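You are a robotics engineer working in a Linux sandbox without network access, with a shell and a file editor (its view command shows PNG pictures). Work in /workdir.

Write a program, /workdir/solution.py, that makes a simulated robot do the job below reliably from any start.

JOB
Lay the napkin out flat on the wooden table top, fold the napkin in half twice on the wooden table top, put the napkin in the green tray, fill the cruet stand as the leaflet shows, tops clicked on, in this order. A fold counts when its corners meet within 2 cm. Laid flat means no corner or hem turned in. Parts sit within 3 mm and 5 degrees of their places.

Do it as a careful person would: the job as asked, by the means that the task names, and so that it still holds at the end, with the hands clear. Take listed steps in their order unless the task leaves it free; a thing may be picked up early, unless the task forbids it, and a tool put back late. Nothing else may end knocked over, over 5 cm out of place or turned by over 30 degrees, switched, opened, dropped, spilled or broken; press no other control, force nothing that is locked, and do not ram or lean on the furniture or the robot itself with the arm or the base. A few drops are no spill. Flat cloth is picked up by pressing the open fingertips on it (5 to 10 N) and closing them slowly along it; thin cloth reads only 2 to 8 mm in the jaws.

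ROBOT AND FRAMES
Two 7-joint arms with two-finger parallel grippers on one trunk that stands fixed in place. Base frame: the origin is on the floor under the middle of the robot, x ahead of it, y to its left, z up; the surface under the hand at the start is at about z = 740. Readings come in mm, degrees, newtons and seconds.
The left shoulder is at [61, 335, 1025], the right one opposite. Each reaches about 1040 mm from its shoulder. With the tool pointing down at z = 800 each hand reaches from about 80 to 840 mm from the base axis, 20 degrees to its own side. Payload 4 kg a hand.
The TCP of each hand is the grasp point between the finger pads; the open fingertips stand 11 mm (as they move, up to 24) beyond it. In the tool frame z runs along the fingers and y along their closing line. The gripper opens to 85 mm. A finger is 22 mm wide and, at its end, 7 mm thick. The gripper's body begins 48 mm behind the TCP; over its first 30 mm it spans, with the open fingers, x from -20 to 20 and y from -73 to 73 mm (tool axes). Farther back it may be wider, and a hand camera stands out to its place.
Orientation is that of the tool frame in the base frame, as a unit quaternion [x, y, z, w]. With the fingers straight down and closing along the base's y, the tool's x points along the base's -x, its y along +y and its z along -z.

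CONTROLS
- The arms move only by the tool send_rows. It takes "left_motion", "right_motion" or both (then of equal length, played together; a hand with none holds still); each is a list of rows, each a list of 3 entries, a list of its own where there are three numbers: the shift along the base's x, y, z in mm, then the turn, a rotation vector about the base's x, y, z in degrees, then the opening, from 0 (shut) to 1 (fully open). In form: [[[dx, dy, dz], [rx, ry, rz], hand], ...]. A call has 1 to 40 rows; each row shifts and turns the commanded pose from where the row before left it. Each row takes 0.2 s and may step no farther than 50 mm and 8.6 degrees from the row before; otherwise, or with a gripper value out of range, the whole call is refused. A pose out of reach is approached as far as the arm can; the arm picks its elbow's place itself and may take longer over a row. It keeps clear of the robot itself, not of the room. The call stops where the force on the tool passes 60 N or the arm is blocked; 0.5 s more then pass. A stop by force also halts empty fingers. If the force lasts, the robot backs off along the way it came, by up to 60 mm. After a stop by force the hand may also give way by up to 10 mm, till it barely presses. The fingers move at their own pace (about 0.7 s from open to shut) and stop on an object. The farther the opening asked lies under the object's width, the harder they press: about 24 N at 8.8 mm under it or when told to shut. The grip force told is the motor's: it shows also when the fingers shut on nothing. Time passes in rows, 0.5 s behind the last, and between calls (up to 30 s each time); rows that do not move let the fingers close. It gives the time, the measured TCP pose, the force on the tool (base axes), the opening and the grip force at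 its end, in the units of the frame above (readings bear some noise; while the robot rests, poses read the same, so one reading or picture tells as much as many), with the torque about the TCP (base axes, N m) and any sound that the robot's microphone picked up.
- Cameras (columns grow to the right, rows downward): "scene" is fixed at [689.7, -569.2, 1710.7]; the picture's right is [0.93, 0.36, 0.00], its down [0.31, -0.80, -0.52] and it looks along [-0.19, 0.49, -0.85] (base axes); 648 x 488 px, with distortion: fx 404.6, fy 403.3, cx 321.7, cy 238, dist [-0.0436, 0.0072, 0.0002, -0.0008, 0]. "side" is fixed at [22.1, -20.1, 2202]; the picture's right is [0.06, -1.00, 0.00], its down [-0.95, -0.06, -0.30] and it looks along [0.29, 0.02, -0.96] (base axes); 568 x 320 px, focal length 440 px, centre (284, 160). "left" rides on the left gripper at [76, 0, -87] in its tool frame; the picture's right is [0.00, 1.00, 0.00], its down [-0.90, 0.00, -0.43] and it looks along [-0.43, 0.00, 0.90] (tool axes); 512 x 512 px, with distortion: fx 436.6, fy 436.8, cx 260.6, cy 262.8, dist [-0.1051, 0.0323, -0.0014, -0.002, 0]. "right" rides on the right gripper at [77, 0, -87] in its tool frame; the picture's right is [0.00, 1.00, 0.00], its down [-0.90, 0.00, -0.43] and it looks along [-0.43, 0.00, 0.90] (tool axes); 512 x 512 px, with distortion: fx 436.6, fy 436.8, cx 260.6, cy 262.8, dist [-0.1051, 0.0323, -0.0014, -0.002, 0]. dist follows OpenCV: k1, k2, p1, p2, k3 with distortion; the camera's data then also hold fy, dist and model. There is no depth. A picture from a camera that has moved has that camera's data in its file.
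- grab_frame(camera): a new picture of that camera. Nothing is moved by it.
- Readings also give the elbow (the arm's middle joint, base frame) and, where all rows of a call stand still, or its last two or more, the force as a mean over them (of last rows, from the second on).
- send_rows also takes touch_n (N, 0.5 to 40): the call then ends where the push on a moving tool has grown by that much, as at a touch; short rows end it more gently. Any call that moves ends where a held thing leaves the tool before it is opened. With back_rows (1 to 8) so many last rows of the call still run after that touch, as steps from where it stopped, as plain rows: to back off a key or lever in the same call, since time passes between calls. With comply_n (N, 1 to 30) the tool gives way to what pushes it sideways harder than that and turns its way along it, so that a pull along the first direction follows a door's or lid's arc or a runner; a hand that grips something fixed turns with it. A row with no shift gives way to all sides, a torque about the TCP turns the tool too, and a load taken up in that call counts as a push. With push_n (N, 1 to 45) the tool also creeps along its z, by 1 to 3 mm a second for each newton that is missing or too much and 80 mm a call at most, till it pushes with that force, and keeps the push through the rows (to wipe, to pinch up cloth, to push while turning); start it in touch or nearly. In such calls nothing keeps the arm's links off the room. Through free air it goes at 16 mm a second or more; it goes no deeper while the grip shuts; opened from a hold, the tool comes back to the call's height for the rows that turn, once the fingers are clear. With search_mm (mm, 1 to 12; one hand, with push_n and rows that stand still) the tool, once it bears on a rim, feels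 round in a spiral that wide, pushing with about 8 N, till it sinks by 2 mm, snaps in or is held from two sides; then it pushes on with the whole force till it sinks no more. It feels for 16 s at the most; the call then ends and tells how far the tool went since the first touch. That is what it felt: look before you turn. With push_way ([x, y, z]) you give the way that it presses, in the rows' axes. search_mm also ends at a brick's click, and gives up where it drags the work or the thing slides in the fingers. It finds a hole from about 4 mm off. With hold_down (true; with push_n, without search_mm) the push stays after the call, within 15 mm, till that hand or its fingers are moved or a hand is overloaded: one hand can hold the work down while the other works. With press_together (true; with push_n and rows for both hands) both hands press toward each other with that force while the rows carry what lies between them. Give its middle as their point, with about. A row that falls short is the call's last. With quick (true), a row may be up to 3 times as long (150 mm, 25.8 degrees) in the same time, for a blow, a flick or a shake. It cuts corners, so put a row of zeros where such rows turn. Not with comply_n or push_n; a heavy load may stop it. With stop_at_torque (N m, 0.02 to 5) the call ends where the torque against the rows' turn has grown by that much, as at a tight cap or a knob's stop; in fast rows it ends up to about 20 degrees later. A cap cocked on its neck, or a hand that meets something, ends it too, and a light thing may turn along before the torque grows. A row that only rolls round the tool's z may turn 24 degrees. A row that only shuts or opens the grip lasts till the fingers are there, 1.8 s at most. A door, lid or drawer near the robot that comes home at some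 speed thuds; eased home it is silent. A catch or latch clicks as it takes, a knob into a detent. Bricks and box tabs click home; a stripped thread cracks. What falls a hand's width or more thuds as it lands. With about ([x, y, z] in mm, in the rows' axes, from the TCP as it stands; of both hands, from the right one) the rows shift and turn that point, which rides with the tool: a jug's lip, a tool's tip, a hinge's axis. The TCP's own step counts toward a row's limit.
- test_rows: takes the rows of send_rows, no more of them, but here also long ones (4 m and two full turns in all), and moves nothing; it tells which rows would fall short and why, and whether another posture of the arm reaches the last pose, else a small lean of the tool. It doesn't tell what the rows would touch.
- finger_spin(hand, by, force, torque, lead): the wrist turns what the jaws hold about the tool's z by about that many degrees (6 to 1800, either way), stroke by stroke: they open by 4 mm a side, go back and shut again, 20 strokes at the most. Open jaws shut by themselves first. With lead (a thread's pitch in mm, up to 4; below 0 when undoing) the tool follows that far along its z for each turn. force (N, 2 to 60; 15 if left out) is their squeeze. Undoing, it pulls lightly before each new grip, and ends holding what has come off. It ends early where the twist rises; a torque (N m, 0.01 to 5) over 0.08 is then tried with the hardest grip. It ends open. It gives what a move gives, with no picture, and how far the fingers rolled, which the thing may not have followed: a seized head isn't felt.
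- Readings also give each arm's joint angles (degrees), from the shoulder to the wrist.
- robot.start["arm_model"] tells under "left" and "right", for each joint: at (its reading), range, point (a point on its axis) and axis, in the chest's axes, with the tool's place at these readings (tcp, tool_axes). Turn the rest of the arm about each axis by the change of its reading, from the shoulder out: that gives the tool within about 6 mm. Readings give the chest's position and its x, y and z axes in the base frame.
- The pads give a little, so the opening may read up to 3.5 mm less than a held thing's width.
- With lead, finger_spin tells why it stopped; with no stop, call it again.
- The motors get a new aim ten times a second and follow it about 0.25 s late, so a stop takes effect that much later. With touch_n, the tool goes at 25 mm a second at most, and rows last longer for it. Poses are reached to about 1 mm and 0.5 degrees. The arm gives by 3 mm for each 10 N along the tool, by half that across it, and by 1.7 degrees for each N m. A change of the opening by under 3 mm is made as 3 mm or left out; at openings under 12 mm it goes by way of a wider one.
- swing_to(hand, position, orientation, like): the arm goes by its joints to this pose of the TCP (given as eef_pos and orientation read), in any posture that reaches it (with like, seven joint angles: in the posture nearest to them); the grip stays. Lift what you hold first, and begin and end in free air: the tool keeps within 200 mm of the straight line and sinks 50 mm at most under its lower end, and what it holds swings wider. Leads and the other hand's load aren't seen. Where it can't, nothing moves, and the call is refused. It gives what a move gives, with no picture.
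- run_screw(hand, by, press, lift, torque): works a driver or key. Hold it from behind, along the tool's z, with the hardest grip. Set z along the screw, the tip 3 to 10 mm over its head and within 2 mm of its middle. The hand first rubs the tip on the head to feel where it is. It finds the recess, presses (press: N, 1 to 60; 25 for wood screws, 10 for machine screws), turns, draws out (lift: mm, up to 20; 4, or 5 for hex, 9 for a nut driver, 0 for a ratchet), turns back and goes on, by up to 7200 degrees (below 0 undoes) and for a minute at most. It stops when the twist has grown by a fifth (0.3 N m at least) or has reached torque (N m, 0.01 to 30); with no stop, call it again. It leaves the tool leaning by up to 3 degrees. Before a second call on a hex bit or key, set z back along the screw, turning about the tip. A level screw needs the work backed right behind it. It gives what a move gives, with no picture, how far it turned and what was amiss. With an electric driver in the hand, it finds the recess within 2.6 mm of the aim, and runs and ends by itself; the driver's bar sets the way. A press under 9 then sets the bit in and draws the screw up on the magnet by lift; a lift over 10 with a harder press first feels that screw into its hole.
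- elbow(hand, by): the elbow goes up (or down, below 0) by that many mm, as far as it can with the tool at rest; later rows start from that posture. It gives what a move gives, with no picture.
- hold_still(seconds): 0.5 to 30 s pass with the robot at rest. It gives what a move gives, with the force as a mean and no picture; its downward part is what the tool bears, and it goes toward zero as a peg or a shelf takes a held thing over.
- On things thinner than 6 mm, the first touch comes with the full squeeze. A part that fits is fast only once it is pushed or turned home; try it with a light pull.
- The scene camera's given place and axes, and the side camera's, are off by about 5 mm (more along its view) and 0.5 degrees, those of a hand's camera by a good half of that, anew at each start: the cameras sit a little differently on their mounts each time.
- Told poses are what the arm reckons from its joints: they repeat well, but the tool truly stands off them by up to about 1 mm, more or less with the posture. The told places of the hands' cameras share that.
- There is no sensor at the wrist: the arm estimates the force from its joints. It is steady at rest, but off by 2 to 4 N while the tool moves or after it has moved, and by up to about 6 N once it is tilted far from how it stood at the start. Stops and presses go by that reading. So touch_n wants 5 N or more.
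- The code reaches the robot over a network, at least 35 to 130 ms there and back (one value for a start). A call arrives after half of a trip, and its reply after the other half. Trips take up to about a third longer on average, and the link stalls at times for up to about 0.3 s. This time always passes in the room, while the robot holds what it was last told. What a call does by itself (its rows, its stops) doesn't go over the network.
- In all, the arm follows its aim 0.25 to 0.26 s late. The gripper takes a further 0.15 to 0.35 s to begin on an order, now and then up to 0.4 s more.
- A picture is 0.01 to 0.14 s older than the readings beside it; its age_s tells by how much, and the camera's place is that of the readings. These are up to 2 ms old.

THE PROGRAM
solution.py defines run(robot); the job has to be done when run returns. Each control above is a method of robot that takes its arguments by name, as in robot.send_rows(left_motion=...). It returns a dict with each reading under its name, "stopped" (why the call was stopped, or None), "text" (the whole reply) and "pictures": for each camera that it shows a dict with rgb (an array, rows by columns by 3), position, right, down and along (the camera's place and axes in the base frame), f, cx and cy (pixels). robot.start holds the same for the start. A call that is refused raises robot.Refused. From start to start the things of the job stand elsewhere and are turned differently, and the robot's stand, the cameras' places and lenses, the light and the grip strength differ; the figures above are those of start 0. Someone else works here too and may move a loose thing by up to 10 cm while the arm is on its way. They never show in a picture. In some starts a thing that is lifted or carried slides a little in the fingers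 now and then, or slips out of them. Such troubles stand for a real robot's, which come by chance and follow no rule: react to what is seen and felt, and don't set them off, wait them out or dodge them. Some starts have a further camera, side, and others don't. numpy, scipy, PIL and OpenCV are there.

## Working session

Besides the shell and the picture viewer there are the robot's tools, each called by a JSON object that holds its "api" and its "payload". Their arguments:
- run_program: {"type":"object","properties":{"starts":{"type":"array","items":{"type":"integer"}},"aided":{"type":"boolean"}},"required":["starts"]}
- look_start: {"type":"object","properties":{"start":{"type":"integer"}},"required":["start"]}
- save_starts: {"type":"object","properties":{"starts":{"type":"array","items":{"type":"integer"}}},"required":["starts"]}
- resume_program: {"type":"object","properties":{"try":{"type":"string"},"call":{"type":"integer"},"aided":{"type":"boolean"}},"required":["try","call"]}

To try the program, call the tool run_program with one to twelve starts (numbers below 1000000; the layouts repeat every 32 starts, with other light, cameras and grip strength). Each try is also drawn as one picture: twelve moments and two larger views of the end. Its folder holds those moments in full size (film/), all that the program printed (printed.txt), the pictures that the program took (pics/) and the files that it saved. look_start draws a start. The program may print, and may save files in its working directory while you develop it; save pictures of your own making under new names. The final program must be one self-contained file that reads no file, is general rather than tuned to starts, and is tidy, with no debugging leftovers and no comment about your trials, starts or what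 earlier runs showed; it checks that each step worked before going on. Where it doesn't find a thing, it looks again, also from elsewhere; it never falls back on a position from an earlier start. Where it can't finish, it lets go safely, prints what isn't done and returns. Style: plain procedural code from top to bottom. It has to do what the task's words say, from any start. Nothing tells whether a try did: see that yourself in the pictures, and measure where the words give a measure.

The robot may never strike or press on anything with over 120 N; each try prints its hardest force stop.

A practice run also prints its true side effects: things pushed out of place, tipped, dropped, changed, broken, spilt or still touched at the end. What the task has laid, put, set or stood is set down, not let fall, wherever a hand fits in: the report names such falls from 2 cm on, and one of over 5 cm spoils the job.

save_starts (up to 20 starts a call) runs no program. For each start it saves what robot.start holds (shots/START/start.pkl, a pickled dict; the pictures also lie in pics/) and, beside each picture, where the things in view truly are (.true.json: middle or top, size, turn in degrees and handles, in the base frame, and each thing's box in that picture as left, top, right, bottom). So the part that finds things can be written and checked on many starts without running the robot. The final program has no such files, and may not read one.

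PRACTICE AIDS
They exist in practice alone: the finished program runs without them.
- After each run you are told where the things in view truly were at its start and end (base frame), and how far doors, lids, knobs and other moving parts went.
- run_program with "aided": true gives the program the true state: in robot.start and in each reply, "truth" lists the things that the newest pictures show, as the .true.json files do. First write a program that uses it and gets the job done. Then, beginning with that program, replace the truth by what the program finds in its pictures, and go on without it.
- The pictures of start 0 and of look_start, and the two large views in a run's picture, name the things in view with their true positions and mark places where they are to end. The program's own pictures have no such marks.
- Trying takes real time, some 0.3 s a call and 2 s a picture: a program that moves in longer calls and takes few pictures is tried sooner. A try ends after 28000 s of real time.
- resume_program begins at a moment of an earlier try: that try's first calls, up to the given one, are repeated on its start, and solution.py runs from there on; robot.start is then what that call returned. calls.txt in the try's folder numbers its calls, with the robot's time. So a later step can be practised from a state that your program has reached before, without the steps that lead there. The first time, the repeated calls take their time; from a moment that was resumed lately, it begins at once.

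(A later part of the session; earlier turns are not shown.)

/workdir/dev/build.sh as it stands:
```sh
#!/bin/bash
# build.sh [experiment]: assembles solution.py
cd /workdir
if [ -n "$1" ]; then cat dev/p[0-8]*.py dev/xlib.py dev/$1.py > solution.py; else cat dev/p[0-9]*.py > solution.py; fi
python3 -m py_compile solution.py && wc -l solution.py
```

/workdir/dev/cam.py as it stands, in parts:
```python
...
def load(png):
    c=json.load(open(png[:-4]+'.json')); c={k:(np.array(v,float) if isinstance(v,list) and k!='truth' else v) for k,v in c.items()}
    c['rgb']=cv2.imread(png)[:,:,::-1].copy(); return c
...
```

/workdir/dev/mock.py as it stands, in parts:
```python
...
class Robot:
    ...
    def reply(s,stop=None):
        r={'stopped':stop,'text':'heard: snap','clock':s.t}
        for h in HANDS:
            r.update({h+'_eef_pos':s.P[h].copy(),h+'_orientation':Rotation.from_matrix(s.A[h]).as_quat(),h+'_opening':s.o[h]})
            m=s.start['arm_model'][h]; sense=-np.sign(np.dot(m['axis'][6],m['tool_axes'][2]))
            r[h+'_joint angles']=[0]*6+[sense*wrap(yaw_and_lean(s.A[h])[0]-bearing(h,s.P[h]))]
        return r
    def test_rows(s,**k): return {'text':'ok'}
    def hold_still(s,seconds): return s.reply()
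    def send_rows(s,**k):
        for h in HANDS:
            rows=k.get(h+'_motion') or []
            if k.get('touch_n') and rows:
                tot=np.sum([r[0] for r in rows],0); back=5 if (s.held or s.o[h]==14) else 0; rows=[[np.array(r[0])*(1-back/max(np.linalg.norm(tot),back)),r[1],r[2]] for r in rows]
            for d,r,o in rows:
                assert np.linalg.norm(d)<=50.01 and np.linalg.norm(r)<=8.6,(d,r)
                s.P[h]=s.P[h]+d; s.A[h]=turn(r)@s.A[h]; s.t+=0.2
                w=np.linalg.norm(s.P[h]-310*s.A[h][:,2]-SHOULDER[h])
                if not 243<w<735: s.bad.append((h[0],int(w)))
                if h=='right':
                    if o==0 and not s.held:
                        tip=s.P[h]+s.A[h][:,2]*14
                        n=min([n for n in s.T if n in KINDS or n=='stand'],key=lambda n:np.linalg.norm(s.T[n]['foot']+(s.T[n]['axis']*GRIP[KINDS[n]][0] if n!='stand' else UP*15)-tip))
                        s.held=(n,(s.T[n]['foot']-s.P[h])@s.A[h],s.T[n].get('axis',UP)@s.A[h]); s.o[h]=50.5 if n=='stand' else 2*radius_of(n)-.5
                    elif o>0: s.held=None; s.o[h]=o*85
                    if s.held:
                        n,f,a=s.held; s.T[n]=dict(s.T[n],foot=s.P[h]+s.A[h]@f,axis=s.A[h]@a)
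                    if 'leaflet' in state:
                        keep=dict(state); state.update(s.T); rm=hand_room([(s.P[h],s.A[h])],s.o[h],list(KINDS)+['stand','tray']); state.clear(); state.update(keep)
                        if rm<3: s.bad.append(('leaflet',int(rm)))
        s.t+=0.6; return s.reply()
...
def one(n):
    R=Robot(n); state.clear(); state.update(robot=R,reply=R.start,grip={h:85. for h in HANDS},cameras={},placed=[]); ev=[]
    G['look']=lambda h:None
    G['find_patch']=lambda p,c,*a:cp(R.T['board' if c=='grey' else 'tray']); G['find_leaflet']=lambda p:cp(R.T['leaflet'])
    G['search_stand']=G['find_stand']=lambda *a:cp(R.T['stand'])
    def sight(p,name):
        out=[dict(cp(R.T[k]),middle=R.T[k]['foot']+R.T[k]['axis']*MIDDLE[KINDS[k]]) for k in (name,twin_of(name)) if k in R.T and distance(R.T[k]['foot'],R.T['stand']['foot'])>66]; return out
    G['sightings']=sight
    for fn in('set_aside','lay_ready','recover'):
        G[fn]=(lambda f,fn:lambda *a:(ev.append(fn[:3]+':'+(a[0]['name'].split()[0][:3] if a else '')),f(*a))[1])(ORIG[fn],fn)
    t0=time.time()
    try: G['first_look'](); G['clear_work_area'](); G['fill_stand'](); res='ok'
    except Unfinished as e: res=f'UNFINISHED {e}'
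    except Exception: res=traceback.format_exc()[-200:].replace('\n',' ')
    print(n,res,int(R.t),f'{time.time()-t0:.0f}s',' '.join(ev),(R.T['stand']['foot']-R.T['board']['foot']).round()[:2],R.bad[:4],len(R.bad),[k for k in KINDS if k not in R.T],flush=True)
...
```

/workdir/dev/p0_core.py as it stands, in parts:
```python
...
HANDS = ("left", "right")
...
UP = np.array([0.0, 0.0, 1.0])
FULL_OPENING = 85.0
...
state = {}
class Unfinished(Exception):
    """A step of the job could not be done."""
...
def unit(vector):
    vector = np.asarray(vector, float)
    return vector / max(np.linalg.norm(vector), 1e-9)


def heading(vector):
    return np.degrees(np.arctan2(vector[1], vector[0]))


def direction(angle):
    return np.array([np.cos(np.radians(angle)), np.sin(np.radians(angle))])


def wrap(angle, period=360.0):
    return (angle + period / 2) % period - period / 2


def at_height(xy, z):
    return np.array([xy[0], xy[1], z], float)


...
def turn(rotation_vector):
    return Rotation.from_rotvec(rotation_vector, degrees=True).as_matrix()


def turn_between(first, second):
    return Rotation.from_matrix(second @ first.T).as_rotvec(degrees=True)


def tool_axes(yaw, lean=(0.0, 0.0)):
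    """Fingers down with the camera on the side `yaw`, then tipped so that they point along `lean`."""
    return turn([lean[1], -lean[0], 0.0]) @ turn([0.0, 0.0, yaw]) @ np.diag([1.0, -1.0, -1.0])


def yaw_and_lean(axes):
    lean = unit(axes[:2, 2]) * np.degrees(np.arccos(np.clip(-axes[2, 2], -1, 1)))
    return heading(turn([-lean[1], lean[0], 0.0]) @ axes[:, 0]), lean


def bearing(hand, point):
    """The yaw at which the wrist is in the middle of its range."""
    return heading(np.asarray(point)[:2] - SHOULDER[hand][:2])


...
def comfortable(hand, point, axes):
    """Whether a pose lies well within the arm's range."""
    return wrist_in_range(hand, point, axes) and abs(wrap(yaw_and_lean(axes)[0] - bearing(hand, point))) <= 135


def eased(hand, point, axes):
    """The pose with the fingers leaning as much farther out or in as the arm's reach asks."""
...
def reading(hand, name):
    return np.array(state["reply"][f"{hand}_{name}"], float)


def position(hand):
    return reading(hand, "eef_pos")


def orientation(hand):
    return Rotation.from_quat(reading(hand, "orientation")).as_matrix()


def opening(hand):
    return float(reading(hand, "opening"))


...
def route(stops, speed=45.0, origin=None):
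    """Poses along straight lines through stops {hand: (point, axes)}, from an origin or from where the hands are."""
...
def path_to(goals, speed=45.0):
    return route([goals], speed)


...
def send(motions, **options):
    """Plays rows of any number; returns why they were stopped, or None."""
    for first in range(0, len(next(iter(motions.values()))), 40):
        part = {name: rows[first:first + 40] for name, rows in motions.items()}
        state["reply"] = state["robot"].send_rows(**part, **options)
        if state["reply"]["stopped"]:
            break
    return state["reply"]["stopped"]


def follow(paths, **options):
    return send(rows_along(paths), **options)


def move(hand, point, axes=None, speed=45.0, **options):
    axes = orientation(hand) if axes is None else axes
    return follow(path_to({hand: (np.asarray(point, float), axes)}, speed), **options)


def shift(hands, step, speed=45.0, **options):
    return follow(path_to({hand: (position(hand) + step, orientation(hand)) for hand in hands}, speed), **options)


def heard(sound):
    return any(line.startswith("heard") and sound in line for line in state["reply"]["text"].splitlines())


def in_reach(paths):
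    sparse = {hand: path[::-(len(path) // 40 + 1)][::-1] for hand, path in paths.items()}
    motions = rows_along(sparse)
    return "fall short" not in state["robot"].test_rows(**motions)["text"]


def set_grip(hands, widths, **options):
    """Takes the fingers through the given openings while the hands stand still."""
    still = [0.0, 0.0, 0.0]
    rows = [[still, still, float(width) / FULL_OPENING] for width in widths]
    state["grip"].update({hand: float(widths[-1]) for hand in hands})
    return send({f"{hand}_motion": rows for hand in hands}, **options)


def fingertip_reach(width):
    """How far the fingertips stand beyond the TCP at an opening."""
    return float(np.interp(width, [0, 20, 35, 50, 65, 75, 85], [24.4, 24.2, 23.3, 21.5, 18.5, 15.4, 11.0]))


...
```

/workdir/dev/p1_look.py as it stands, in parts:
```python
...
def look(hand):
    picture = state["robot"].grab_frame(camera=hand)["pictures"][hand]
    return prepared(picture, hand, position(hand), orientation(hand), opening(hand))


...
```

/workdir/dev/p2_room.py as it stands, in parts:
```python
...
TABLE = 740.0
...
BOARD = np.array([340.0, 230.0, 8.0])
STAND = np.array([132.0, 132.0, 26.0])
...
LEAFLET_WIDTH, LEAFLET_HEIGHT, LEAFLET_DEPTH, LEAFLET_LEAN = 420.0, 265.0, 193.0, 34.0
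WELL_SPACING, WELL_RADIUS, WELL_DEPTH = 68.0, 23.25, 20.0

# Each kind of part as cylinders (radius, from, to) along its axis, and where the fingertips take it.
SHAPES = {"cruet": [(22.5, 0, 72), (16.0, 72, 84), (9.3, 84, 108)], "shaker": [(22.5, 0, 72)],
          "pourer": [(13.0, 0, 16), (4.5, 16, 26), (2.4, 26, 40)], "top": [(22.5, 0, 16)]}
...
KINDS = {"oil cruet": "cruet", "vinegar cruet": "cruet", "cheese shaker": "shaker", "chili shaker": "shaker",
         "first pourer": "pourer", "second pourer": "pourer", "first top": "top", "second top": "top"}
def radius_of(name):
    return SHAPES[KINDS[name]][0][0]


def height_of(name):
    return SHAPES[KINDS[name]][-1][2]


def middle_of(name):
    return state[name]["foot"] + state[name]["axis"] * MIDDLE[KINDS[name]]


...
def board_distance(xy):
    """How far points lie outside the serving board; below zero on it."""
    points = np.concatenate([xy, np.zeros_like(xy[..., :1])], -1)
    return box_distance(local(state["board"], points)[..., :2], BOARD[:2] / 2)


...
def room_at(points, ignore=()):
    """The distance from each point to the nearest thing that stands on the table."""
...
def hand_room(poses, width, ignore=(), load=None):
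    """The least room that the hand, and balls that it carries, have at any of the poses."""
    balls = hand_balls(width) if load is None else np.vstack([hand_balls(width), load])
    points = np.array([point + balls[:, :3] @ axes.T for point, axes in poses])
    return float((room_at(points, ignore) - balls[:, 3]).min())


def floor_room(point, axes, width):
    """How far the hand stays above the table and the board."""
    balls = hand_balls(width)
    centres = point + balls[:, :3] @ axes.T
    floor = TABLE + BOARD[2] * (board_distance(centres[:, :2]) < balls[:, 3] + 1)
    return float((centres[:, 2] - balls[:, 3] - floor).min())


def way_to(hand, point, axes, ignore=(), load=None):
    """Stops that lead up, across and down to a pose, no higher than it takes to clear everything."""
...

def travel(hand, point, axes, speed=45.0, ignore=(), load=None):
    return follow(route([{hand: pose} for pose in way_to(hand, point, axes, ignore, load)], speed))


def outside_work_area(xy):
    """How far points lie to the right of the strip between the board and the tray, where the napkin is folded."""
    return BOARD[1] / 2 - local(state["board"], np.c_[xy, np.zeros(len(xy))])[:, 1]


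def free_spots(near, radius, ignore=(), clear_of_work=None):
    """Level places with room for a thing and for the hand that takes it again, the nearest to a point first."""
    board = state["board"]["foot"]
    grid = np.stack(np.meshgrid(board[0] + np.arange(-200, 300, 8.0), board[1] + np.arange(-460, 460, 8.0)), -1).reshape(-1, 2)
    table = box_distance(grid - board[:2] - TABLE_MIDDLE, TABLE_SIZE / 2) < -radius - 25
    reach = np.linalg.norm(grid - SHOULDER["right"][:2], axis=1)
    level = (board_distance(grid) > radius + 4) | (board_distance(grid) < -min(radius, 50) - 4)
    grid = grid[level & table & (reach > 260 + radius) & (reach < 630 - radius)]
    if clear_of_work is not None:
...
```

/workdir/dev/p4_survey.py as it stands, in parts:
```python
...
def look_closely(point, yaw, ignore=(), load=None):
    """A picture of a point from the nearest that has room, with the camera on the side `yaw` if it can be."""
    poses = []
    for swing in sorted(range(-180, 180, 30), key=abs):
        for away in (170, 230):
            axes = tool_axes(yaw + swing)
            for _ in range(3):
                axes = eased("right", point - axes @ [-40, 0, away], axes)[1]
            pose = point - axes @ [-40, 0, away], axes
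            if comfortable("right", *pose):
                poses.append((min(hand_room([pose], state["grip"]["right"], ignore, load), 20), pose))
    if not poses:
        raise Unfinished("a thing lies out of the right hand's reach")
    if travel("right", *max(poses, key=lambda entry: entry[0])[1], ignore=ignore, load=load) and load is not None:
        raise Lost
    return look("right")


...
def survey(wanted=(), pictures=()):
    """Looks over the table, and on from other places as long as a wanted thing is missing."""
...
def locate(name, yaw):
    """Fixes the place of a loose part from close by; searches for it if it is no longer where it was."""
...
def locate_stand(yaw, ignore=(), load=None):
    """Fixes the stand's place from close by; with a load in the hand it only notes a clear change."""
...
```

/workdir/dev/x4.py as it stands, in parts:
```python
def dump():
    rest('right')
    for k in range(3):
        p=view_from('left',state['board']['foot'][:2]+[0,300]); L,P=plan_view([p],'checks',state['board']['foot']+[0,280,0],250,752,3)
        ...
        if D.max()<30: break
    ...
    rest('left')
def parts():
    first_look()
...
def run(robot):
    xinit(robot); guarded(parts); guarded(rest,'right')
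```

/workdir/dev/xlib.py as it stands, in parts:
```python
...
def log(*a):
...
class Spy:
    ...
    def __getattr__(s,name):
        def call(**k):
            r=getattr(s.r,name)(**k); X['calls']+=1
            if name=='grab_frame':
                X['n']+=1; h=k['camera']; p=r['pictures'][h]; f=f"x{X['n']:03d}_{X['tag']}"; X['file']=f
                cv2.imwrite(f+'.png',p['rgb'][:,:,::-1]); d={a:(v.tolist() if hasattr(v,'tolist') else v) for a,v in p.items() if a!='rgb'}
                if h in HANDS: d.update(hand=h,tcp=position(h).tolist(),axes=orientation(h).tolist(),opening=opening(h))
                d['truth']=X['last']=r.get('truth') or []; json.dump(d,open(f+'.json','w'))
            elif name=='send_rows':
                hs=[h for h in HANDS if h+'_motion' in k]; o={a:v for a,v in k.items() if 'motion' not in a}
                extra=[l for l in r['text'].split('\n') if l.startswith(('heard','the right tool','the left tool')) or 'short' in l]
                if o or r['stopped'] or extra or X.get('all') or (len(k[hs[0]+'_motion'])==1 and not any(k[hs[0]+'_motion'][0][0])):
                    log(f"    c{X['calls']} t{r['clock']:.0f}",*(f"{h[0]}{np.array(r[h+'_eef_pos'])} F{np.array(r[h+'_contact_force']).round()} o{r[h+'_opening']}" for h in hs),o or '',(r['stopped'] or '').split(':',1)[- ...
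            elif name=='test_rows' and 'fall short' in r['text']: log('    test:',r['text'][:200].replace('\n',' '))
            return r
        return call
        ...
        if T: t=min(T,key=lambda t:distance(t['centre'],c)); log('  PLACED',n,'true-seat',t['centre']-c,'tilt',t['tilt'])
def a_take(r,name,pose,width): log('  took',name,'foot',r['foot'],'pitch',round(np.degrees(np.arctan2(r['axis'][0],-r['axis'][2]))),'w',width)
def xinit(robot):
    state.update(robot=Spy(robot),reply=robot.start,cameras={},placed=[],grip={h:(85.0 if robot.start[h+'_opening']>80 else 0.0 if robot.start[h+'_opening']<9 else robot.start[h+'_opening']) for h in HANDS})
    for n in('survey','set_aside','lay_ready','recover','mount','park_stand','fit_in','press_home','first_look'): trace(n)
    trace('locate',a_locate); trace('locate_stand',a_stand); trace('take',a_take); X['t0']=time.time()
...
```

```bash
cd /workdir; python3 - <<'E'
import pickle,numpy as np
s=pickle.load(open('shots/2/start.pkl','rb'))
for h in('left','right'):
    m=s['arm_model'][h]
    print(h,m)
print([k for k in s])
print(s['right_joint angles'])
E
grep -n "c7[0-9][0-9]\|c[34][0-9][0-9]" runs/022_start34/log.txt | tail -3 | cut -c1-150; sed -n 228,300p runs/022_start34/log.txt | cut -c1-170 | grep -v "^    c"
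```

```text
left {'at': [43.35, 19.57, -2.47, 81.77, 0.88, 78.62, 134.06], 'range': [[-175.0, 175.0], [-126.0, 126.0], [-175.0, 175.0], [2.0, 145.0], [-175.0, 175.0], [-117.0, 117.0], [-175.0, 175.0]], 'point': [[60.0, 330.0, -128.4], [63.7, 333.9, 0.0], [119.3, 290.2, 198.2], [166.0, 237.3, 396.5], [303.8, 86.2, 355.7], [376.0, 11.6, 334.9], [376.1, 11.4, 167.5]], 'axis': [[0.0, 0.0, -1.0], [0.6865, 0.7271, 0.0], [0.2436, -0.2299, 0.9422], [0.7154, 0.6986, -0.0145], [0.683, -0.7035, -0.1964], [0.7176, 0.6965, 0.0005], [0.001, -0.0003, -1.0]], 'slides': [False, False, False, False, False, False, False], 'tcp': [376.2, 11.4, 25.4], 'tool_axes': [[-1.0, -0.0015, -0.001], [-0.0015, 1.0, -0.0003], [0.001, -0.0003, -1.0]]}
right {'at': [-3.59, 30.76, 38.17, 78.61, -18.91, 77.09, -137.84], 'range': [[-175.0, 175.0], [-126.0, 126.0], [-175.0, 175.0], [2.0, 145.0], [-175.0, 175.0], [-117.0, 117.0], [-175.0, 175.0]], 'point': [[60.0, -330.0, -128.4], [59.7, -335.4, 0.0], [166.7, -348.5, 180.8], [277.7, -350.4, 359.6], [432.3, -481.6, 310.8], [509.1, -550.6, 287.0], [509.1, -550.4, 119.5]], 'axis': [[0.0, 0.0, 1.0], [0.0626, 0.998, 0.0], [-0.5104, 0.032, -0.8593], [0.5792, 0.7514, -0.316], [-0.7239, 0.6524, 0.2244], [0.6694, 0.7429, -0.0002], [0.0009, -0.0005, 1.0]], 'slides': [False, False, False, False, False, False, False], 'tcp': [508.9, -550.3, -22.5], 'tool_axes': [[-1.0, -0.0024, 0.0009], [-0.0024, 1.0, 0.0005], [-0.0009, 0.0005, -1.0]]}
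['stopped', 'text', 'clock', 'left_eef_pos', 'left_orientation', 'left_contact_force', 'left_wrist_torque', 'left_opening', 'left_gripper_force', 'left_joint angles', 'left_elbow', 'right_eef_pos', 'right_orientation', 'right_contact_force', 'right_wrist_torque', 'right_opening', 'right_gripper_force', 'right_joint angles', 'right_elbow', 'chest position', 'chest axes', 'pictures', 'arm_model']
[-3.6, 30.8, 38.2, 78.6, -18.9, 77.1, -137.8]
258:survey  c428 t792
259:survey  c434 t802
260:survey  c440 t812
survey  c363 t642
mount first top c367 t648
  locate first top x067 [ 580. -618.  748.] tilt 0 to -0 s1.08 err [-0.5  1.   0. ] tilt 0
  took first top foot [ 0.  -0.  24.6] pitch 0 w 67.0
fit_in first top c375 t659
  stand x069 [ 307. -719.  740.] s0.21 err [-0.3  0.7  0. ] 0.7
  stand x070 [ 307. -719.  740.] s0.21 err [-0.3  0.7  0. ] 0.7
  stand x071 [ 307. -719.  740.] s0.21 err [-1.3  0.7  0. ] 0.7
  stand x072 [ 307. -719.  740.] s0.21 err [-4.3  2.7  0. ] 0.7
set_aside first top c409 t759
  LOST in fit_in
  LOST in mount
recover  c413 t767
survey  c416 t772
UNFINISHED persist mount failed again and again
mount second top c420 t777
survey  c422 t782
survey  c428 t792
survey  c434 t802
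survey  c440 t812
UNFINISHED persist the second top was not found
DONE parts t824 real 1764
DONE rest t827 real 1768
```

```bash
cd /workdir; grep -rhoE ".{0,60}(fall short|falls short|every row is in reach|in reach).{0,260}" runs/*/printed.txt runs/*/log.txt 2>/dev/null | sort | uniq -c | sort -rn | head -12; sed -n 165,168p runs/022_start34/calls.txt;  grep -c test_rows runs/022_start34/calls.txt
```

```text
      1 right 120 {'stopped': None, 'text': 'right hand would fall short: row 1 (row 1: joint 6, 7 at its end (1 is at the shoulder); short by 2.0 mm and 69.0 degrees; another posture of the arm reaches the last pose)', 'right hand would fall short': 'row 1 (row 1: joint 6, 7 at its end (1 is at the shoulder); short by 2.0 mm and 
      1 right 120 {'stopped': None, 'text': 'right hand would fall short: row 1 (row 1: joint 6, 7 at its end (1 is at the shoulder); short by 2.0 mm and 60.0 degrees; another posture of the arm reaches the last pose)', 'right hand would fall short': 'row 1 (row 1: joint 6, 7 at its end (1 is at the shoulder); short by 2.0 mm and 
      1 right 120 {'stopped': None, 'text': 'every row is in reach', 'every row is in reach': '', 'truth': [{'name': 'napkin', 'centre': [417.0, -41.0, 755.0], 'corners': [[338.0, -134.0, 741.0], [462.0, -159.0, 766.0], [576.0, -48.0, 741.0], [385.0, 50.0, 741.0]], 'top_z': 792.0, 'own_corners': [[385.0, -12.0, 741.0], [435.
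      1 right 120 {'stopped': None, 'text': 'every row is in reach', 'every row is in reach': '', 'truth': [{'name': 'napkin', 'centre': [406.0, -82.0, 756.0], 'corners': [[328.0, -193.0, 741.0], [417.0, -211.0, 754.0], [510.0, -55.0, 741.0], [370.0, 19.0, 741.0]], 'top_z': 797.0, 'own_corners': [[376.0, -41.0, 740.0], [430.
      1 right -120 {'stopped': None, 'text': 'right hand would fall short: row 1 (row 1: joint 6, 7 at its end (1 is at the shoulder); short by 2.0 mm and 62.0 degrees; another posture of the arm reaches the last pose)', 'right hand would fall short': 'row 1 (row 1: joint 6, 7 at its end (1 is at the shoulder); short by 2.0 mm and 
      1 right -120 {'stopped': None, 'text': 'right hand would fall short: row 1 (row 1: joint 6, 7 at its end (1 is at the shoulder); short by 1.0 mm and 47.0 degrees; another posture of the arm reaches the last pose)', 'right hand would fall short': 'row 1 (row 1: joint 6, 7 at its end (1 is at the shoulder); short by 1.0 mm and 
      1 right -120 {'stopped': None, 'text': 'every row is in reach', 'every row is in reach': '', 'truth': [{'name': 'napkin', 'centre': [461.0, 6.0, 759.0], 'corners': [[380.0, -91.0, 741.0], [470.0, -109.0, 747.0], [566.0, 29.0, 755.0], [435.0, 102.0, 741.0]], 'top_z': 800.0, 'own_corners': [[442.0, 42.0, 741.0], [492.0, 8
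      1 right -120 {'stopped': None, 'text': 'every row is in reach', 'every row is in reach': '', 'truth': [{'name': 'napkin', 'centre': [419.0, -21.0, 755.0], 'corners': [[328.0, 32.0, 742.0], [437.0, -148.0, 767.0], [539.0, -51.0, 745.0], [398.0, 84.0, 741.0]], 'top_z': 794.0, 'own_corners': [[403.0, 23.0, 741.0], [462.0, 
      1 left 120 {'stopped': None, 'text': 'every row is in reach', 'every row is in reach': '', 'truth': [{'name': 'napkin', 'centre': [461.0, 6.0, 759.0], 'corners': [[380.0, -91.0, 741.0], [470.0, -109.0, 747.0], [566.0, 29.0, 755.0], [435.0, 102.0, 741.0]], 'top_z': 800.0, 'own_corners': [[442.0, 42.0, 741.0], [492.0, 8
      1 left 120 {'stopped': None, 'text': 'every row is in reach', 'every row is in reach': '', 'truth': [{'name': 'napkin', 'centre': [419.0, -21.0, 755.0], 'corners': [[328.0, 32.0, 742.0], [437.0, -148.0, 767.0], [539.0, -51.0, 745.0], [398.0, 84.0, 741.0]], 'top_z': 794.0, 'own_corners': [[403.0, 23.0, 741.0], [462.0, 
      1 left 120 {'stopped': None, 'text': 'every row is in reach', 'every row is in reach': '', 'truth': [{'name': 'napkin', 'centre': [417.0, -41.0, 755.0], 'corners': [[338.0, -134.0, 741.0], [462.0, -159.0, 766.0], [576.0, -48.0, 741.0], [385.0, 50.0, 741.0]], 'top_z': 792.0, 'own_corners': [[385.0, -12.0, 741.0], [435.
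      1 left 120 {'stopped': None, 'text': 'every row is in reach', 'every row is in reach': '', 'truth': [{'name': 'napkin', 'centre': [406.0, -82.0, 756.0], 'corners': [[328.0, -193.0, 741.0], [417.0, -211.0, 754.0], [510.0, -55.0, 741.0], [370.0, 19.0, 741.0]], 'top_z': 797.0, 'own_corners': [[376.0, -41.0, 740.0], [430.
165 250.2 s send_rows
166 250.3 s grab_frame
167 251.6 s send_rows
168 252.4 s send_rows
28
```

```bash
cd /workdir
python3 - <<'E'
def sub(p,a,b,n=1):
    s=open(p).read(); assert a in s,(p,a[:60]); open(p,'w').write(s.replace(a,b) if n==0 else s.replace(a,b,n))
p='dev/p0_core.py'
sub(p,'''        state["reply"] = state["robot"].send_rows(**part, **options)
''','''        state["reply"] = state["robot"].send_rows(**part, **options)
        state["clicks"] += any(line.startswith("heard") and "snap" in line for line in state["reply"]["text"].splitlines())
''')
sub(p,'''def heard(sound):
    return any(line.startswith("heard") and sound in line for line in state["reply"]["text"].splitlines())


''','''def stands_at(hand, point, axes):
    return np.linalg.norm(position(hand) - point) < 4 and np.linalg.norm(turn_between(orientation(hand), axes)) < 3


''')
p='dev/p2_room.py'
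sub(p,'''    return float((room_at(points, ignore) - balls[:, 3]).min())
''','''    over_table = np.where(balls[:, 3] > 25, points[..., 2] - TABLE - BOARD[2], np.inf)
    return float((np.minimum(room_at(points, ignore), over_table) - balls[:, 3]).min())
''')
sub(p,'''def travel(hand, point, axes, speed=45.0, ignore=(), load=None):
    return follow(route([{hand: pose} for pose in way_to(hand, point, axes, ignore, load)], speed))
''','''def travel(hand, point, axes, speed=45.0, ignore=(), load=None):
    """Takes a hand to a pose over the things in its way. Returns why it is not there, or None."""
    for attempt in range(2):
        paths = route([{hand: pose} for pose in way_to(hand, point, axes, ignore, load)], speed)
        if in_reach(paths):
            return follow(paths) or (None if stands_at(hand, point, axes) else OUT_OF_REACH)
        if attempt == 0:
            state["reply"] = state["robot"].elbow(hand=hand, by=300)
    return OUT_OF_REACH


def withdraw(hand, height, speed=20.0):
    """Lifts an empty hand."""
    goal = eased(hand, position(hand) + UP * height, orientation(hand))
    if move(hand, *goal, speed=speed):
        move(hand, *goal, speed=speed)
''')
sub(p,'''WELL_SPACING, WELL_RADIUS, WELL_DEPTH = 68.0, 23.25, 20.0
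''','''WELL_SPACING, WELL_RADIUS = 68.0, 23.25
OUT_OF_REACH = "out of reach"
''')
p='dev/p4_survey.py'
sub(p,'''    if not poses:
        raise Unfinished("a thing lies out of the right hand's reach")
    if travel("right", *max(poses, key=lambda entry: entry[0])[1], ignore=ignore, load=load) and load is not None:
        raise Lost
    return look("right")
''','''    for _, pose in sorted(poses, key=lambda entry: -entry[0])[:6]:
        stopped = travel("right", *pose, ignore=ignore, load=load)
        if stopped != OUT_OF_REACH:
            if stopped and load is not None:
                raise Lost
            return look("right")
    raise Unfinished("a thing lies out of the right hand's reach")
''')
E
cat > dev/p5_parts.py <<'E'


# ---------------------------------------------------------------- handling the parts

# The leaflet, seen from above: oil, cheese, chili and vinegar stand anticlockwise in the wells.
WELLS = {"oil cruet": 0, "cheese shaker": 1, "chili shaker": 2, "vinegar cruet": 3}
CAPS = {"first pourer": "oil cruet", "second pourer": "vinegar cruet", "first top": "cheese shaker", "second top": "chili shaker"}
# Where the fingers cross a part's axis, how far their tips pass it, and how deep the part goes into its place.
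GRIP = {"cruet": (56.0, 10.0), "shaker": (46.0, 10.0), "pourer": (9.0, 7.0), "top": (8.0, 5.5)}
SINKS = {"cruet": 21.0, "shaker": 21.0, "pourer": 10.0, "top": 10.0}
# A pourer's rubber collar gives in the grip, so the fingers close on it no farther than this.
COLLAR_GRIP = 21.5


def seat_of(name):
    """Where the foot of a part belongs."""
    if name in CAPS:
        return seat_of(CAPS[name]) + UP * (height_of(CAPS[name]) - SINKS[KINDS[name]])
    stand = state["stand"]
    well = stand["foot"][:2] + direction(stand["yaw"] + 45 + 90 * WELLS[name]) * WELL_SPACING / np.sqrt(2)
    return at_height(well, stand["foot"][2] + STAND[2] - SINKS[KINDS[name]])


def tilt_of(axis):
    return np.degrees(np.arccos(np.clip(axis[2], -1, 1)))


def ways_to_take(axis, to_set_upright):
    """Orientations of the hand that close squarely on a part, with how awkward each is."""
    toward, tilt = heading(axis), tilt_of(axis)
    if tilt < 45:
        tipped = turn(unit(np.cross(UP, axis)) * tilt)
        return [(abs(pitch) / 2, tipped @ tool_axes(yaw, direction(yaw) * pitch))
                for yaw in range(0, 360, 15) for pitch in (0, 10, -10, 20, -20, 30, -30)]
    if to_set_upright:
        return [((tilt - lean) / 15, tool_axes(yaw, -direction(toward) * lean))
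                for yaw in (toward, toward + 180) for lean in (0, 15, 30, 45, 60) if tilt - lean < 100]
    return [(abs(pitch) / 6 + abs(roll) / 2, turn(axis * roll) @ tool_axes(yaw, direction(yaw) * pitch))
            for yaw in (toward, toward + 180) for pitch in (0, 15, -15, 30, -30) for roll in (0, 8, -8, 16, -16)]


def as_held(name, part, point, axes):
    """A part in the frame of the hand that has closed on it, with balls that cover it."""
    foot, axis = (part["foot"] - point) @ axes * [1, 0, 1], unit(part["axis"] @ axes * [1, 0, 1])
    load = [(*(foot + axis * along), radius) for radius, low, high in SHAPES[KINDS[name]]
            for along in np.linspace(low + min(radius, high - low) / 2, high - 3, 4)]
    return {"name": name, "foot": foot, "axis": axis, "load": np.array(load)}


def pose_to_put(held, foot, yaw, lying=False):
    """The hand's pose that has the held part's foot at a point, upright or lying."""
    pitch = np.degrees(np.arctan2(held["axis"][0], -held["axis"][2]))
    axes = tool_axes(yaw, direction(yaw) * (pitch - lying * np.copysign(90, pitch)))
    return foot - axes @ held["foot"], axes


def yaws_to_seat(held):
    """The yaws at which the hand has room to set the held part in its place, the best first."""
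    name, plans = held["name"], []
    for yaw in range(0, 360, 15):
        point, axes = pose_to_put(held, seat_of(name), yaw)
        poses = [(point + UP * up, axes) for up in (0, 30, 70)]
        if all(comfortable("right", *pose) for pose in poses):
            room = hand_room(poses, 2 * radius_of(name) + 12, [name, CAPS.get(name)])
            plans += [(abs(wrap(yaw - bearing("right", point))) / 40 - min(room, 12), yaw)] * (room > 0)
    return [yaw for _, yaw in sorted(plans)]


def plan_grasps(name, part, to_set_upright):
    """Poses and openings that take a part, those with the most room about first."""
    along, past = GRIP[KINDS[name]]
    width = 2 * radius_of(name)
    to_turn_up = to_set_upright and tilt_of(part["axis"]) > 45
    plans = []
    for awkward, axes in ways_to_take(part["axis"], to_set_upright):
        point = part["foot"] + part["axis"] * along + axes[:, 2] * (past - fingertip_reach(width))
        if not comfortable("right", point, axes) or to_turn_up and len(yaws_to_seat(as_held(name, part, point, axes))) < 2:
            continue
        swing = abs(wrap(yaw_and_lean(axes)[0] - bearing("right", point)))
        options = []
        for spare in (22, 11):
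            lift = max(2.0 - min(floor_room(point, axes, width), floor_room(point, axes, width + spare)), 0)
            poses = [eased("right", point + UP * (lift + up), axes) for up in (0, 20, 50, 100)]
            room = hand_room(poses, width + spare, [name])
            if room > (2 if to_turn_up else -3) and lift < 9:
                options.append((awkward + swing / 40 + 1.5 * lift - min(room, 10) - spare / 4, poses[0], width + spare))
        plans += sorted(options, key=lambda plan: plan[0])[:1]
    return [plan[1:] for plan in sorted(plans, key=lambda plan: plan[0])]


def take(name, to_set_upright):
    """Closes the hand on a part and lifts it a little. Returns how it sits in the hand, or None if it is not to be had."""
    part = state[name]
    top = max(part["foot"][2], (part["foot"] + part["axis"] * height_of(name))[2]) + radius_of(name) * np.hypot(*part["axis"][:2])
    for (point, axes), width in plan_grasps(name, part, to_set_upright)[:6]:
        state["grip"]["right"] = width
        above = eased("right", at_height(point, max(top + 36, point[2] + 25)), axes)
        if not travel("right", *above) and in_reach(path_to({"right": (point, axes)})):
            break
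    else:
        return None
    if move("right", point + UP * 14, axes, speed=10) or move("right", point, axes, speed=5, touch_n=9):
        if position("right")[2] > point[2] + 3:
            raise Lost
    set_grip(["right"], [0])
    if not -(11 if KINDS[name] == "pourer" else 4.5) < opening("right") - 2 * radius_of(name) < 2.5:
        raise Lost
    if KINDS[name] == "pourer" and COLLAR_GRIP:
        set_grip(["right"], [COLLAR_GRIP])
    held = as_held(name, part, position("right"), orientation("right"))
    carry_on(shift(["right"], UP * 18, 8))
    return held


def carry_on(stopped):
    """Ends the carrying of a thing that is no longer in the hand, or has run into something."""
    if stopped or opening("right") < 12:
        raise Lost


def let_go(held):
    set_grip(["right"], [2 * radius_of(held["name"]) + 12])
    withdraw("right", 55)


def put_down(held, point, axes):
    """Sets the held part down with the hand at a pose; False if the arm cannot get there."""
    name = held["name"]
    stopped = travel("right", point + UP * 18, axes, 35, [name], held["load"])
    if stopped == OUT_OF_REACH:
        return False
    carry_on(stopped)
    move("right", point - UP * 7, speed=4, touch_n=6)
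    point, axes = position("right"), orientation("right")
    state[name] = {"foot": point + axes @ held["foot"], "axis": axes @ held["axis"]}
    let_go(held)
    return True


def set_aside(held, clear_of_work=None):
    """Puts the held part down as it was taken, upright or lying, in a free place."""
    name = held["name"]
    lying = tilt_of(state[name]["axis"]) > 45
    radius = height_of(name) / 2 + 8 if lying else radius_of(name)
    for spot in free_spots(middle_of(name), radius, [name], clear_of_work and clear_of_work + radius)[:400:4]:
        for yaw in yaw_and_lean(orientation("right"))[0] + np.array([0, 45, -45, 90, -90]):
            axis = pose_to_put(held, spot, yaw, lying)[1] @ held["axis"]
            pose = pose_to_put(held, spot + lying * (UP * radius_of(name) - axis * height_of(name) / 2), yaw, lying)
            if comfortable("right", *pose) and hand_room([pose], 2 * radius_of(name) + 12, [name]) > 5 and put_down(held, *pose):
                return
    raise Unfinished(f"there is no free place for the {name}")


def lay_ready(held):
    """Lays the held part where, and the way round that, the hand can take it to set it upright."""
    name = held["name"]
    for spot in free_spots(state["board"]["foot"] + [-20, 230, 0], height_of(name) / 2 + 8, [name])[:600:20]:
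        for toward in sorted(range(-180, 180, 20), key=lambda toward: abs(wrap(toward - bearing("right", spot) + 100))):
            axis = at_height(direction(toward), 0)
            part = {"foot": spot + UP * radius_of(name) - axis * height_of(name) / 2, "axis": axis}
            pose = pose_to_put(held, part["foot"], toward + 180 * (held["axis"][0] < 0), lying=True)
            if comfortable("right", *pose) and len(plan_grasps(name, part, True)) > 1 and put_down(held, *pose):
                return
    set_aside(held)
    raise Unfinished(f"there is no room to set the {name} upright")


def pick_up(name, to_set_upright):
    """Takes a loose part; one that lies badly for being set upright is first laid ready."""
    for _ in range(3):
        if name not in state:
            survey([name])
        plans = plan_grasps(name, state[name], False)
        locate(name, yaw_and_lean(plans[0][0][1])[0] if plans else bearing("right", middle_of(name)))
        held = take(name, to_set_upright)
        if held:
            return held
        held = to_set_upright and tilt_of(state[name]["axis"]) > 45 and take(name, False)
        if not held:
            break
        lay_ready(held)
    raise Unfinished(f"the hand cannot get at the {name}")


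def foot_height(held):
    return (position("right") + orientation("right") @ held["foot"])[2]


def hover_over_seat(held, offset):
    """Brings the held part just over its place. Returns the hand's yaw there, or None."""
    name = held["name"]
    for yaw in yaws_to_seat(held)[:6]:
        entry = seat_of(name) + offset + UP * SINKS[KINDS[name]]
        stopped = travel("right", *pose_to_put(held, entry + UP * 28, yaw), 30, [name], held["load"])
        if stopped != OUT_OF_REACH:
            carry_on(stopped)
            if in_reach(path_to({"right": pose_to_put(held, seat_of(name), yaw)})):
                carry_on(move("right", *pose_to_put(held, entry + UP * 8, yaw), speed=10))
                return yaw
    return None


def fit_in(held):
    """Lowers the held part into its well or onto its bottle; it lets go only when the part is in."""
    name = held["name"]
    sinks = SINKS[KINDS[name]]
    for attempt in range(3):
        locate_stand((yaws_to_seat(held) + [0])[0], [name], held["load"])
        seat, offset = seat_of(name), at_height(direction(180 * attempt) * 2.5 * (attempt > 0), 0)
        yaw = hover_over_seat(held, offset)
        if yaw is None:
            break
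        move("right", *pose_to_put(held, seat + offset - UP * 5, yaw), speed=4, touch_n=7)
        if foot_height(held) > seat[2] + 0.25 * sinks and opening("right") > 12:
            set_grip(["right"], [state["grip"]["right"]] * 5, push_n=10, search_mm=5, push_way=[0, 0, -1])
        carry_on(None)
        if -4 < foot_height(held) - seat[2] < 0.35 * sinks:
            return let_go(held)
        carry_on(shift(["right"], UP * 40, 10))
    state[name]["axis"] = UP
    set_aside(held)
    raise Lost


def press_home(name):
    """Presses a pourer or top with the fingertips until it clicks."""
    seat, clicks = seat_of(name), state["clicks"]
    point = seat + UP * (SHAPES[KINDS[name]][0][2] + fingertip_reach(14))
    options = [eased("right", point, tool_axes(yaw))[1] for yaw in bearing("right", seat) + np.arange(-90, 91, 15)]
    axes = max(options, key=lambda axes: hand_room([(point, axes)], 14, [name, CAPS[name]]))
    state["grip"]["right"] = 14.0
    travel("right", point + UP * 40, axes)
    move("right", point + UP * 8, speed=10)
    move("right", point - UP * 5, speed=4, touch_n=6)
    for force in (25, 35, 44):
        if state["clicks"] == clicks and abs(position("right")[2] - point[2]) < 16:
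            set_grip(["right"], [14] * 6, push_n=force)
    withdraw("right", 55)


def recover():
    """After a miss or a slip: opens the hand, lifts it and looks over the table anew."""
    set_grip(["right"], [min(max(opening("right") + 12, 50), FULL_OPENING)])
    withdraw("right", 60, 15)
    state["reply"] = state["robot"].hold_still(seconds=1.5)
    survey()


def persist(step, *arguments):
    for _ in range(5):
        try:
            return step(*arguments)
        except Lost:
            recover()
    raise Unfinished(f"{step.__name__.replace('_', ' ')} failed again and again")


def mount(name):
    held = pick_up(name, True)
    clicks = state["clicks"]
    fit_in(held)
    state["placed"].append(name)
    state[name] = {"foot": seat_of(name), "axis": UP}
    if name in CAPS and state["clicks"] == clicks:
        press_home(name)
    locate_stand(yaw_and_lean(orientation("right"))[0])


def in_work_area(name):
    part = state[name]
    ends = np.array([part["foot"], part["foot"] + part["axis"] * height_of(name)])
    return outside_work_area(ends[:, :2]).min() < radius_of(name) + (45 if ends[:, 2].max() > TABLE + 60 else 12)


def park_part(name):
    if name in state and in_work_area(name):
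        set_aside(pick_up(name, False), 50)


def stand_is_parked():
    stand = state["stand"]
    corners = stand["foot"][:2] + direction(stand["yaw"] + 45 + np.arange(4) * 90).T * STAND[0] / np.sqrt(2)
    level = board_distance(stand["foot"][:2]) < -25 or board_distance(corners).min() > 2 and board_distance(stand["foot"][:2]) > 68
    return level and outside_work_area(corners).min() > 5


def park_stand():
    """Takes the stand by two opposite wells and sets it level, clear of the work area."""
    for _ in range(3):
        point = state["stand"]["foot"] + UP * 31
        poses = [eased("right", point, tool_axes(state["stand"]["yaw"] + 45 + 90 * quarter)) for quarter in range(4)]
        poses = [pose for pose in poses if comfortable("right", *pose)]
        axes = max(poses, key=lambda pose: min(hand_room([pose], FULL_OPENING, ["stand"]), 12)
                   - abs(wrap(yaw_and_lean(pose[1])[0] - bearing("right", point))) / 40)[1]
        state["grip"]["right"] = FULL_OPENING
        locate_stand(yaw_and_lean(axes)[0])
        if stand_is_parked():
            return
        stand = state["stand"]
        yaw = stand["yaw"] + 45 + 90 * round((yaw_and_lean(axes)[0] - stand["yaw"] - 45) / 90)
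        point, axes = eased("right", stand["foot"] + UP * 31, tool_axes(yaw))
        point = at_height(point - 20 * axes[:, 2], point[2])
        if travel("right", point + UP * 35, axes):
            raise Lost
        move("right", point + UP * 12, speed=10)
        move("right", point, speed=5, touch_n=8)
        if position("right")[2] > point[2] + 4:
            raise Lost
        set_grip(["right"], [0])
        if abs(opening("right") - 50.5) > 4:
            raise Lost
        hold = position("right")[2] - stand["foot"][2]
        load = np.array([(x, y, hold - 16, 15) for x in range(-80, 81, 16) for y in range(-80, 81, 16) if abs(x) + abs(y) <= 80], float)
        spot = free_spots(stand["foot"], 94, ["stand"], 105)[0]
        carry_on(shift(["right"], UP * 16, 8))
        carry_on(travel("right", spot + UP * (hold + 16), axes, 20, ["stand"], load))
        shift(["right"], -UP * 25, 4, touch_n=6)
        stand["foot"] = spot
        set_grip(["right"], [62])
        withdraw("right", 50)
    raise Unfinished("the stand could not be set aside")


def clear_work_area():
    for name in KINDS:
        persist(park_part, name)
    persist(park_stand)


def fill_stand():
    """The leaflet's order: cruets, shakers, pourers, tops."""
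    survey()
    persist(park_stand)
    for name in KINDS:
        persist(mount, name)
E
python3 - <<'E'
def sub(p,a,b,n=1):
    s=open(p).read(); assert a in s,(p,a[:60]); open(p,'w').write(s.replace(a,b) if n==0 else s.replace(a,b,n))
p='/workdir/dev/xlib.py'
sub(p,"cameras={},placed=[],","cameras={},placed=[],clicks=0,")
sub(p,"def a_take(r,name,pose,width): log('  took',name,'foot',r['foot'],'pitch',round(np.degrees(np.arctan2(r['axis'][0],-r['axis'][2]))),'w',width)",
"def a_take(r,name,up): log('  took',name,*(('foot',r['foot'],'pitch',round(np.degrees(np.arctan2(r['axis'][0],-r['axis'][2]))),'gf',state['reply']['right_gripper_force']) if r else ('NONE',)))")
sub(p,"log('    test:',r['text'][:200].replace('\\n',' '))","log('    test:',r['text'][:170].replace('\\n',' ').replace('(1 is at the shoulder)',''),reading([h for h in HANDS if h+'_motion' in k][0],'joint angles').round())\n            elif name=='elbow': log('    elbow',reading(k['hand'],'joint angles').round(),'->',np.round(r[k['hand']+'_joint angles']))")
sub(p,"[e[:110] for e in extra] or '')","[e[:130] for e in extra] or '',reading(hs[0],'joint angles').round() if 'short' in r['text'] else '')")
p='/workdir/dev/mock.py'
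sub(p,"cameras={},placed=[])","cameras={},placed=[],clicks=0)")
sub(p,"    def hold_still","    def elbow(s,**k): return s.reply()\n    def hold_still")
sub(p,"elif o>0: s.held=None","elif o>0 and abs(o*85-21.5)>0.1: s.held=None")
p='/workdir/dev/x4.py'
sub(p,"    xinit(robot);","    global COLLAR_GRIP\n    if int(robot.start['left_eef_pos'][0]*10)%3==0: COLLAR_GRIP=0\n    log('COLLAR',COLLAR_GRIP)\n    xinit(robot);")
E
cd dev; timeout 550 python3 mock.py 2>&1 | cut -c1-170
```

```text
0 ok 229 4s set:oil set:che [-64.   4.] [] 0 []
1 ok 231 4s set:oil set:che [ -32. -340.] [] 0 []
2 ok 223 4s set:oil set:che [-120. -300.] [] 0 []
3 ok 233 4s set:oil set:che [-121. -292.] [] 0 []
4 ok 220 3s set:che lay:sec [-75.  40.] [('r', 234), ('r', 231), ('r', 235), ('r', 235)] 6 []
5 ok 219 3s set:che [-120. -292.] [] 0 []
6 ok 221 4s set:oil set:che [ -24. -284.] [] 0 []
7 ok 224 3s set:oil set:che [-112.    4.] [] 0 []
8 ok 207 3s set:oil set:che [-75.  40.] [] 0 []
9 ok 231 4s set:oil set:che [-120. -268.] [] 0 []
10 ok 223 4s set:oil set:che [   0. -292.] [] 0 []
11 ok 228 4s set:oil set:che [ -32. -300.] [] 0 []
12 ok 228 4s set:oil set:che [ -64. -220.] [] 0 []
13 ok 225 4s set:oil set:che [ -96. -252.] [] 0 []
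14 ok 224 4s set:oil set:che [-120. -308.] [('leaflet', 2)] 1 []
15 ok 212 4s set:oil set:che [-75.  40.] [] 0 []
16 ok 216 3s set:oil set:che [-104.    4.] [] 0 []
17 ok 228 3s set:oil set:che [ -80. -220.] [] 0 []
18 ok 226 4s set:oil set:che [ -96. -300.] [] 0 []
19 ok 218 4s set:che [   8. -292.] [] 0 []
20 ok 208 4s set:oil set:che [-75.  40.] [] 0 []
21 UNFINISHED the hand cannot get at the second top 189 4s set:oil set:che [-75.  40.] [] 0 []
22 ok 211 4s set:oil set:che [-96.   4.] [] 0 []
23 ok 229 3s set:oil set:che [ -96. -220.] [('leaflet', 0), ('leaflet', -1), ('leaflet', -1), ('leaflet', -1)] 12 []
24 UNFINISHED the hand cannot get at the vinegar cruet 90 1s set:oil set:che [-112.    4.] [] 0 []
25 ok 230 3s set:oil set:che [  48. -220.] [] 0 []
26 ok 235 3s set:oil set:che [  15. -308.] [] 0 []
27 ok 231 4s set:oil set:che [-120. -252.] [] 0 []
28 ok 218 3s set:oil set:che [-104.    4.] [] 0 []
29 ok 235 4s set:oil set:che [ -80. -292.] [] 0 []
30 ok 232 4s set:oil set:che [-120. -276.] [] 0 []
31 ok 225 3s set:oil set:che [-120. -220.] [] 0 []
```

```bash
cd /workdir; dev/build.sh x4
```

```text
1326 solution.py
```

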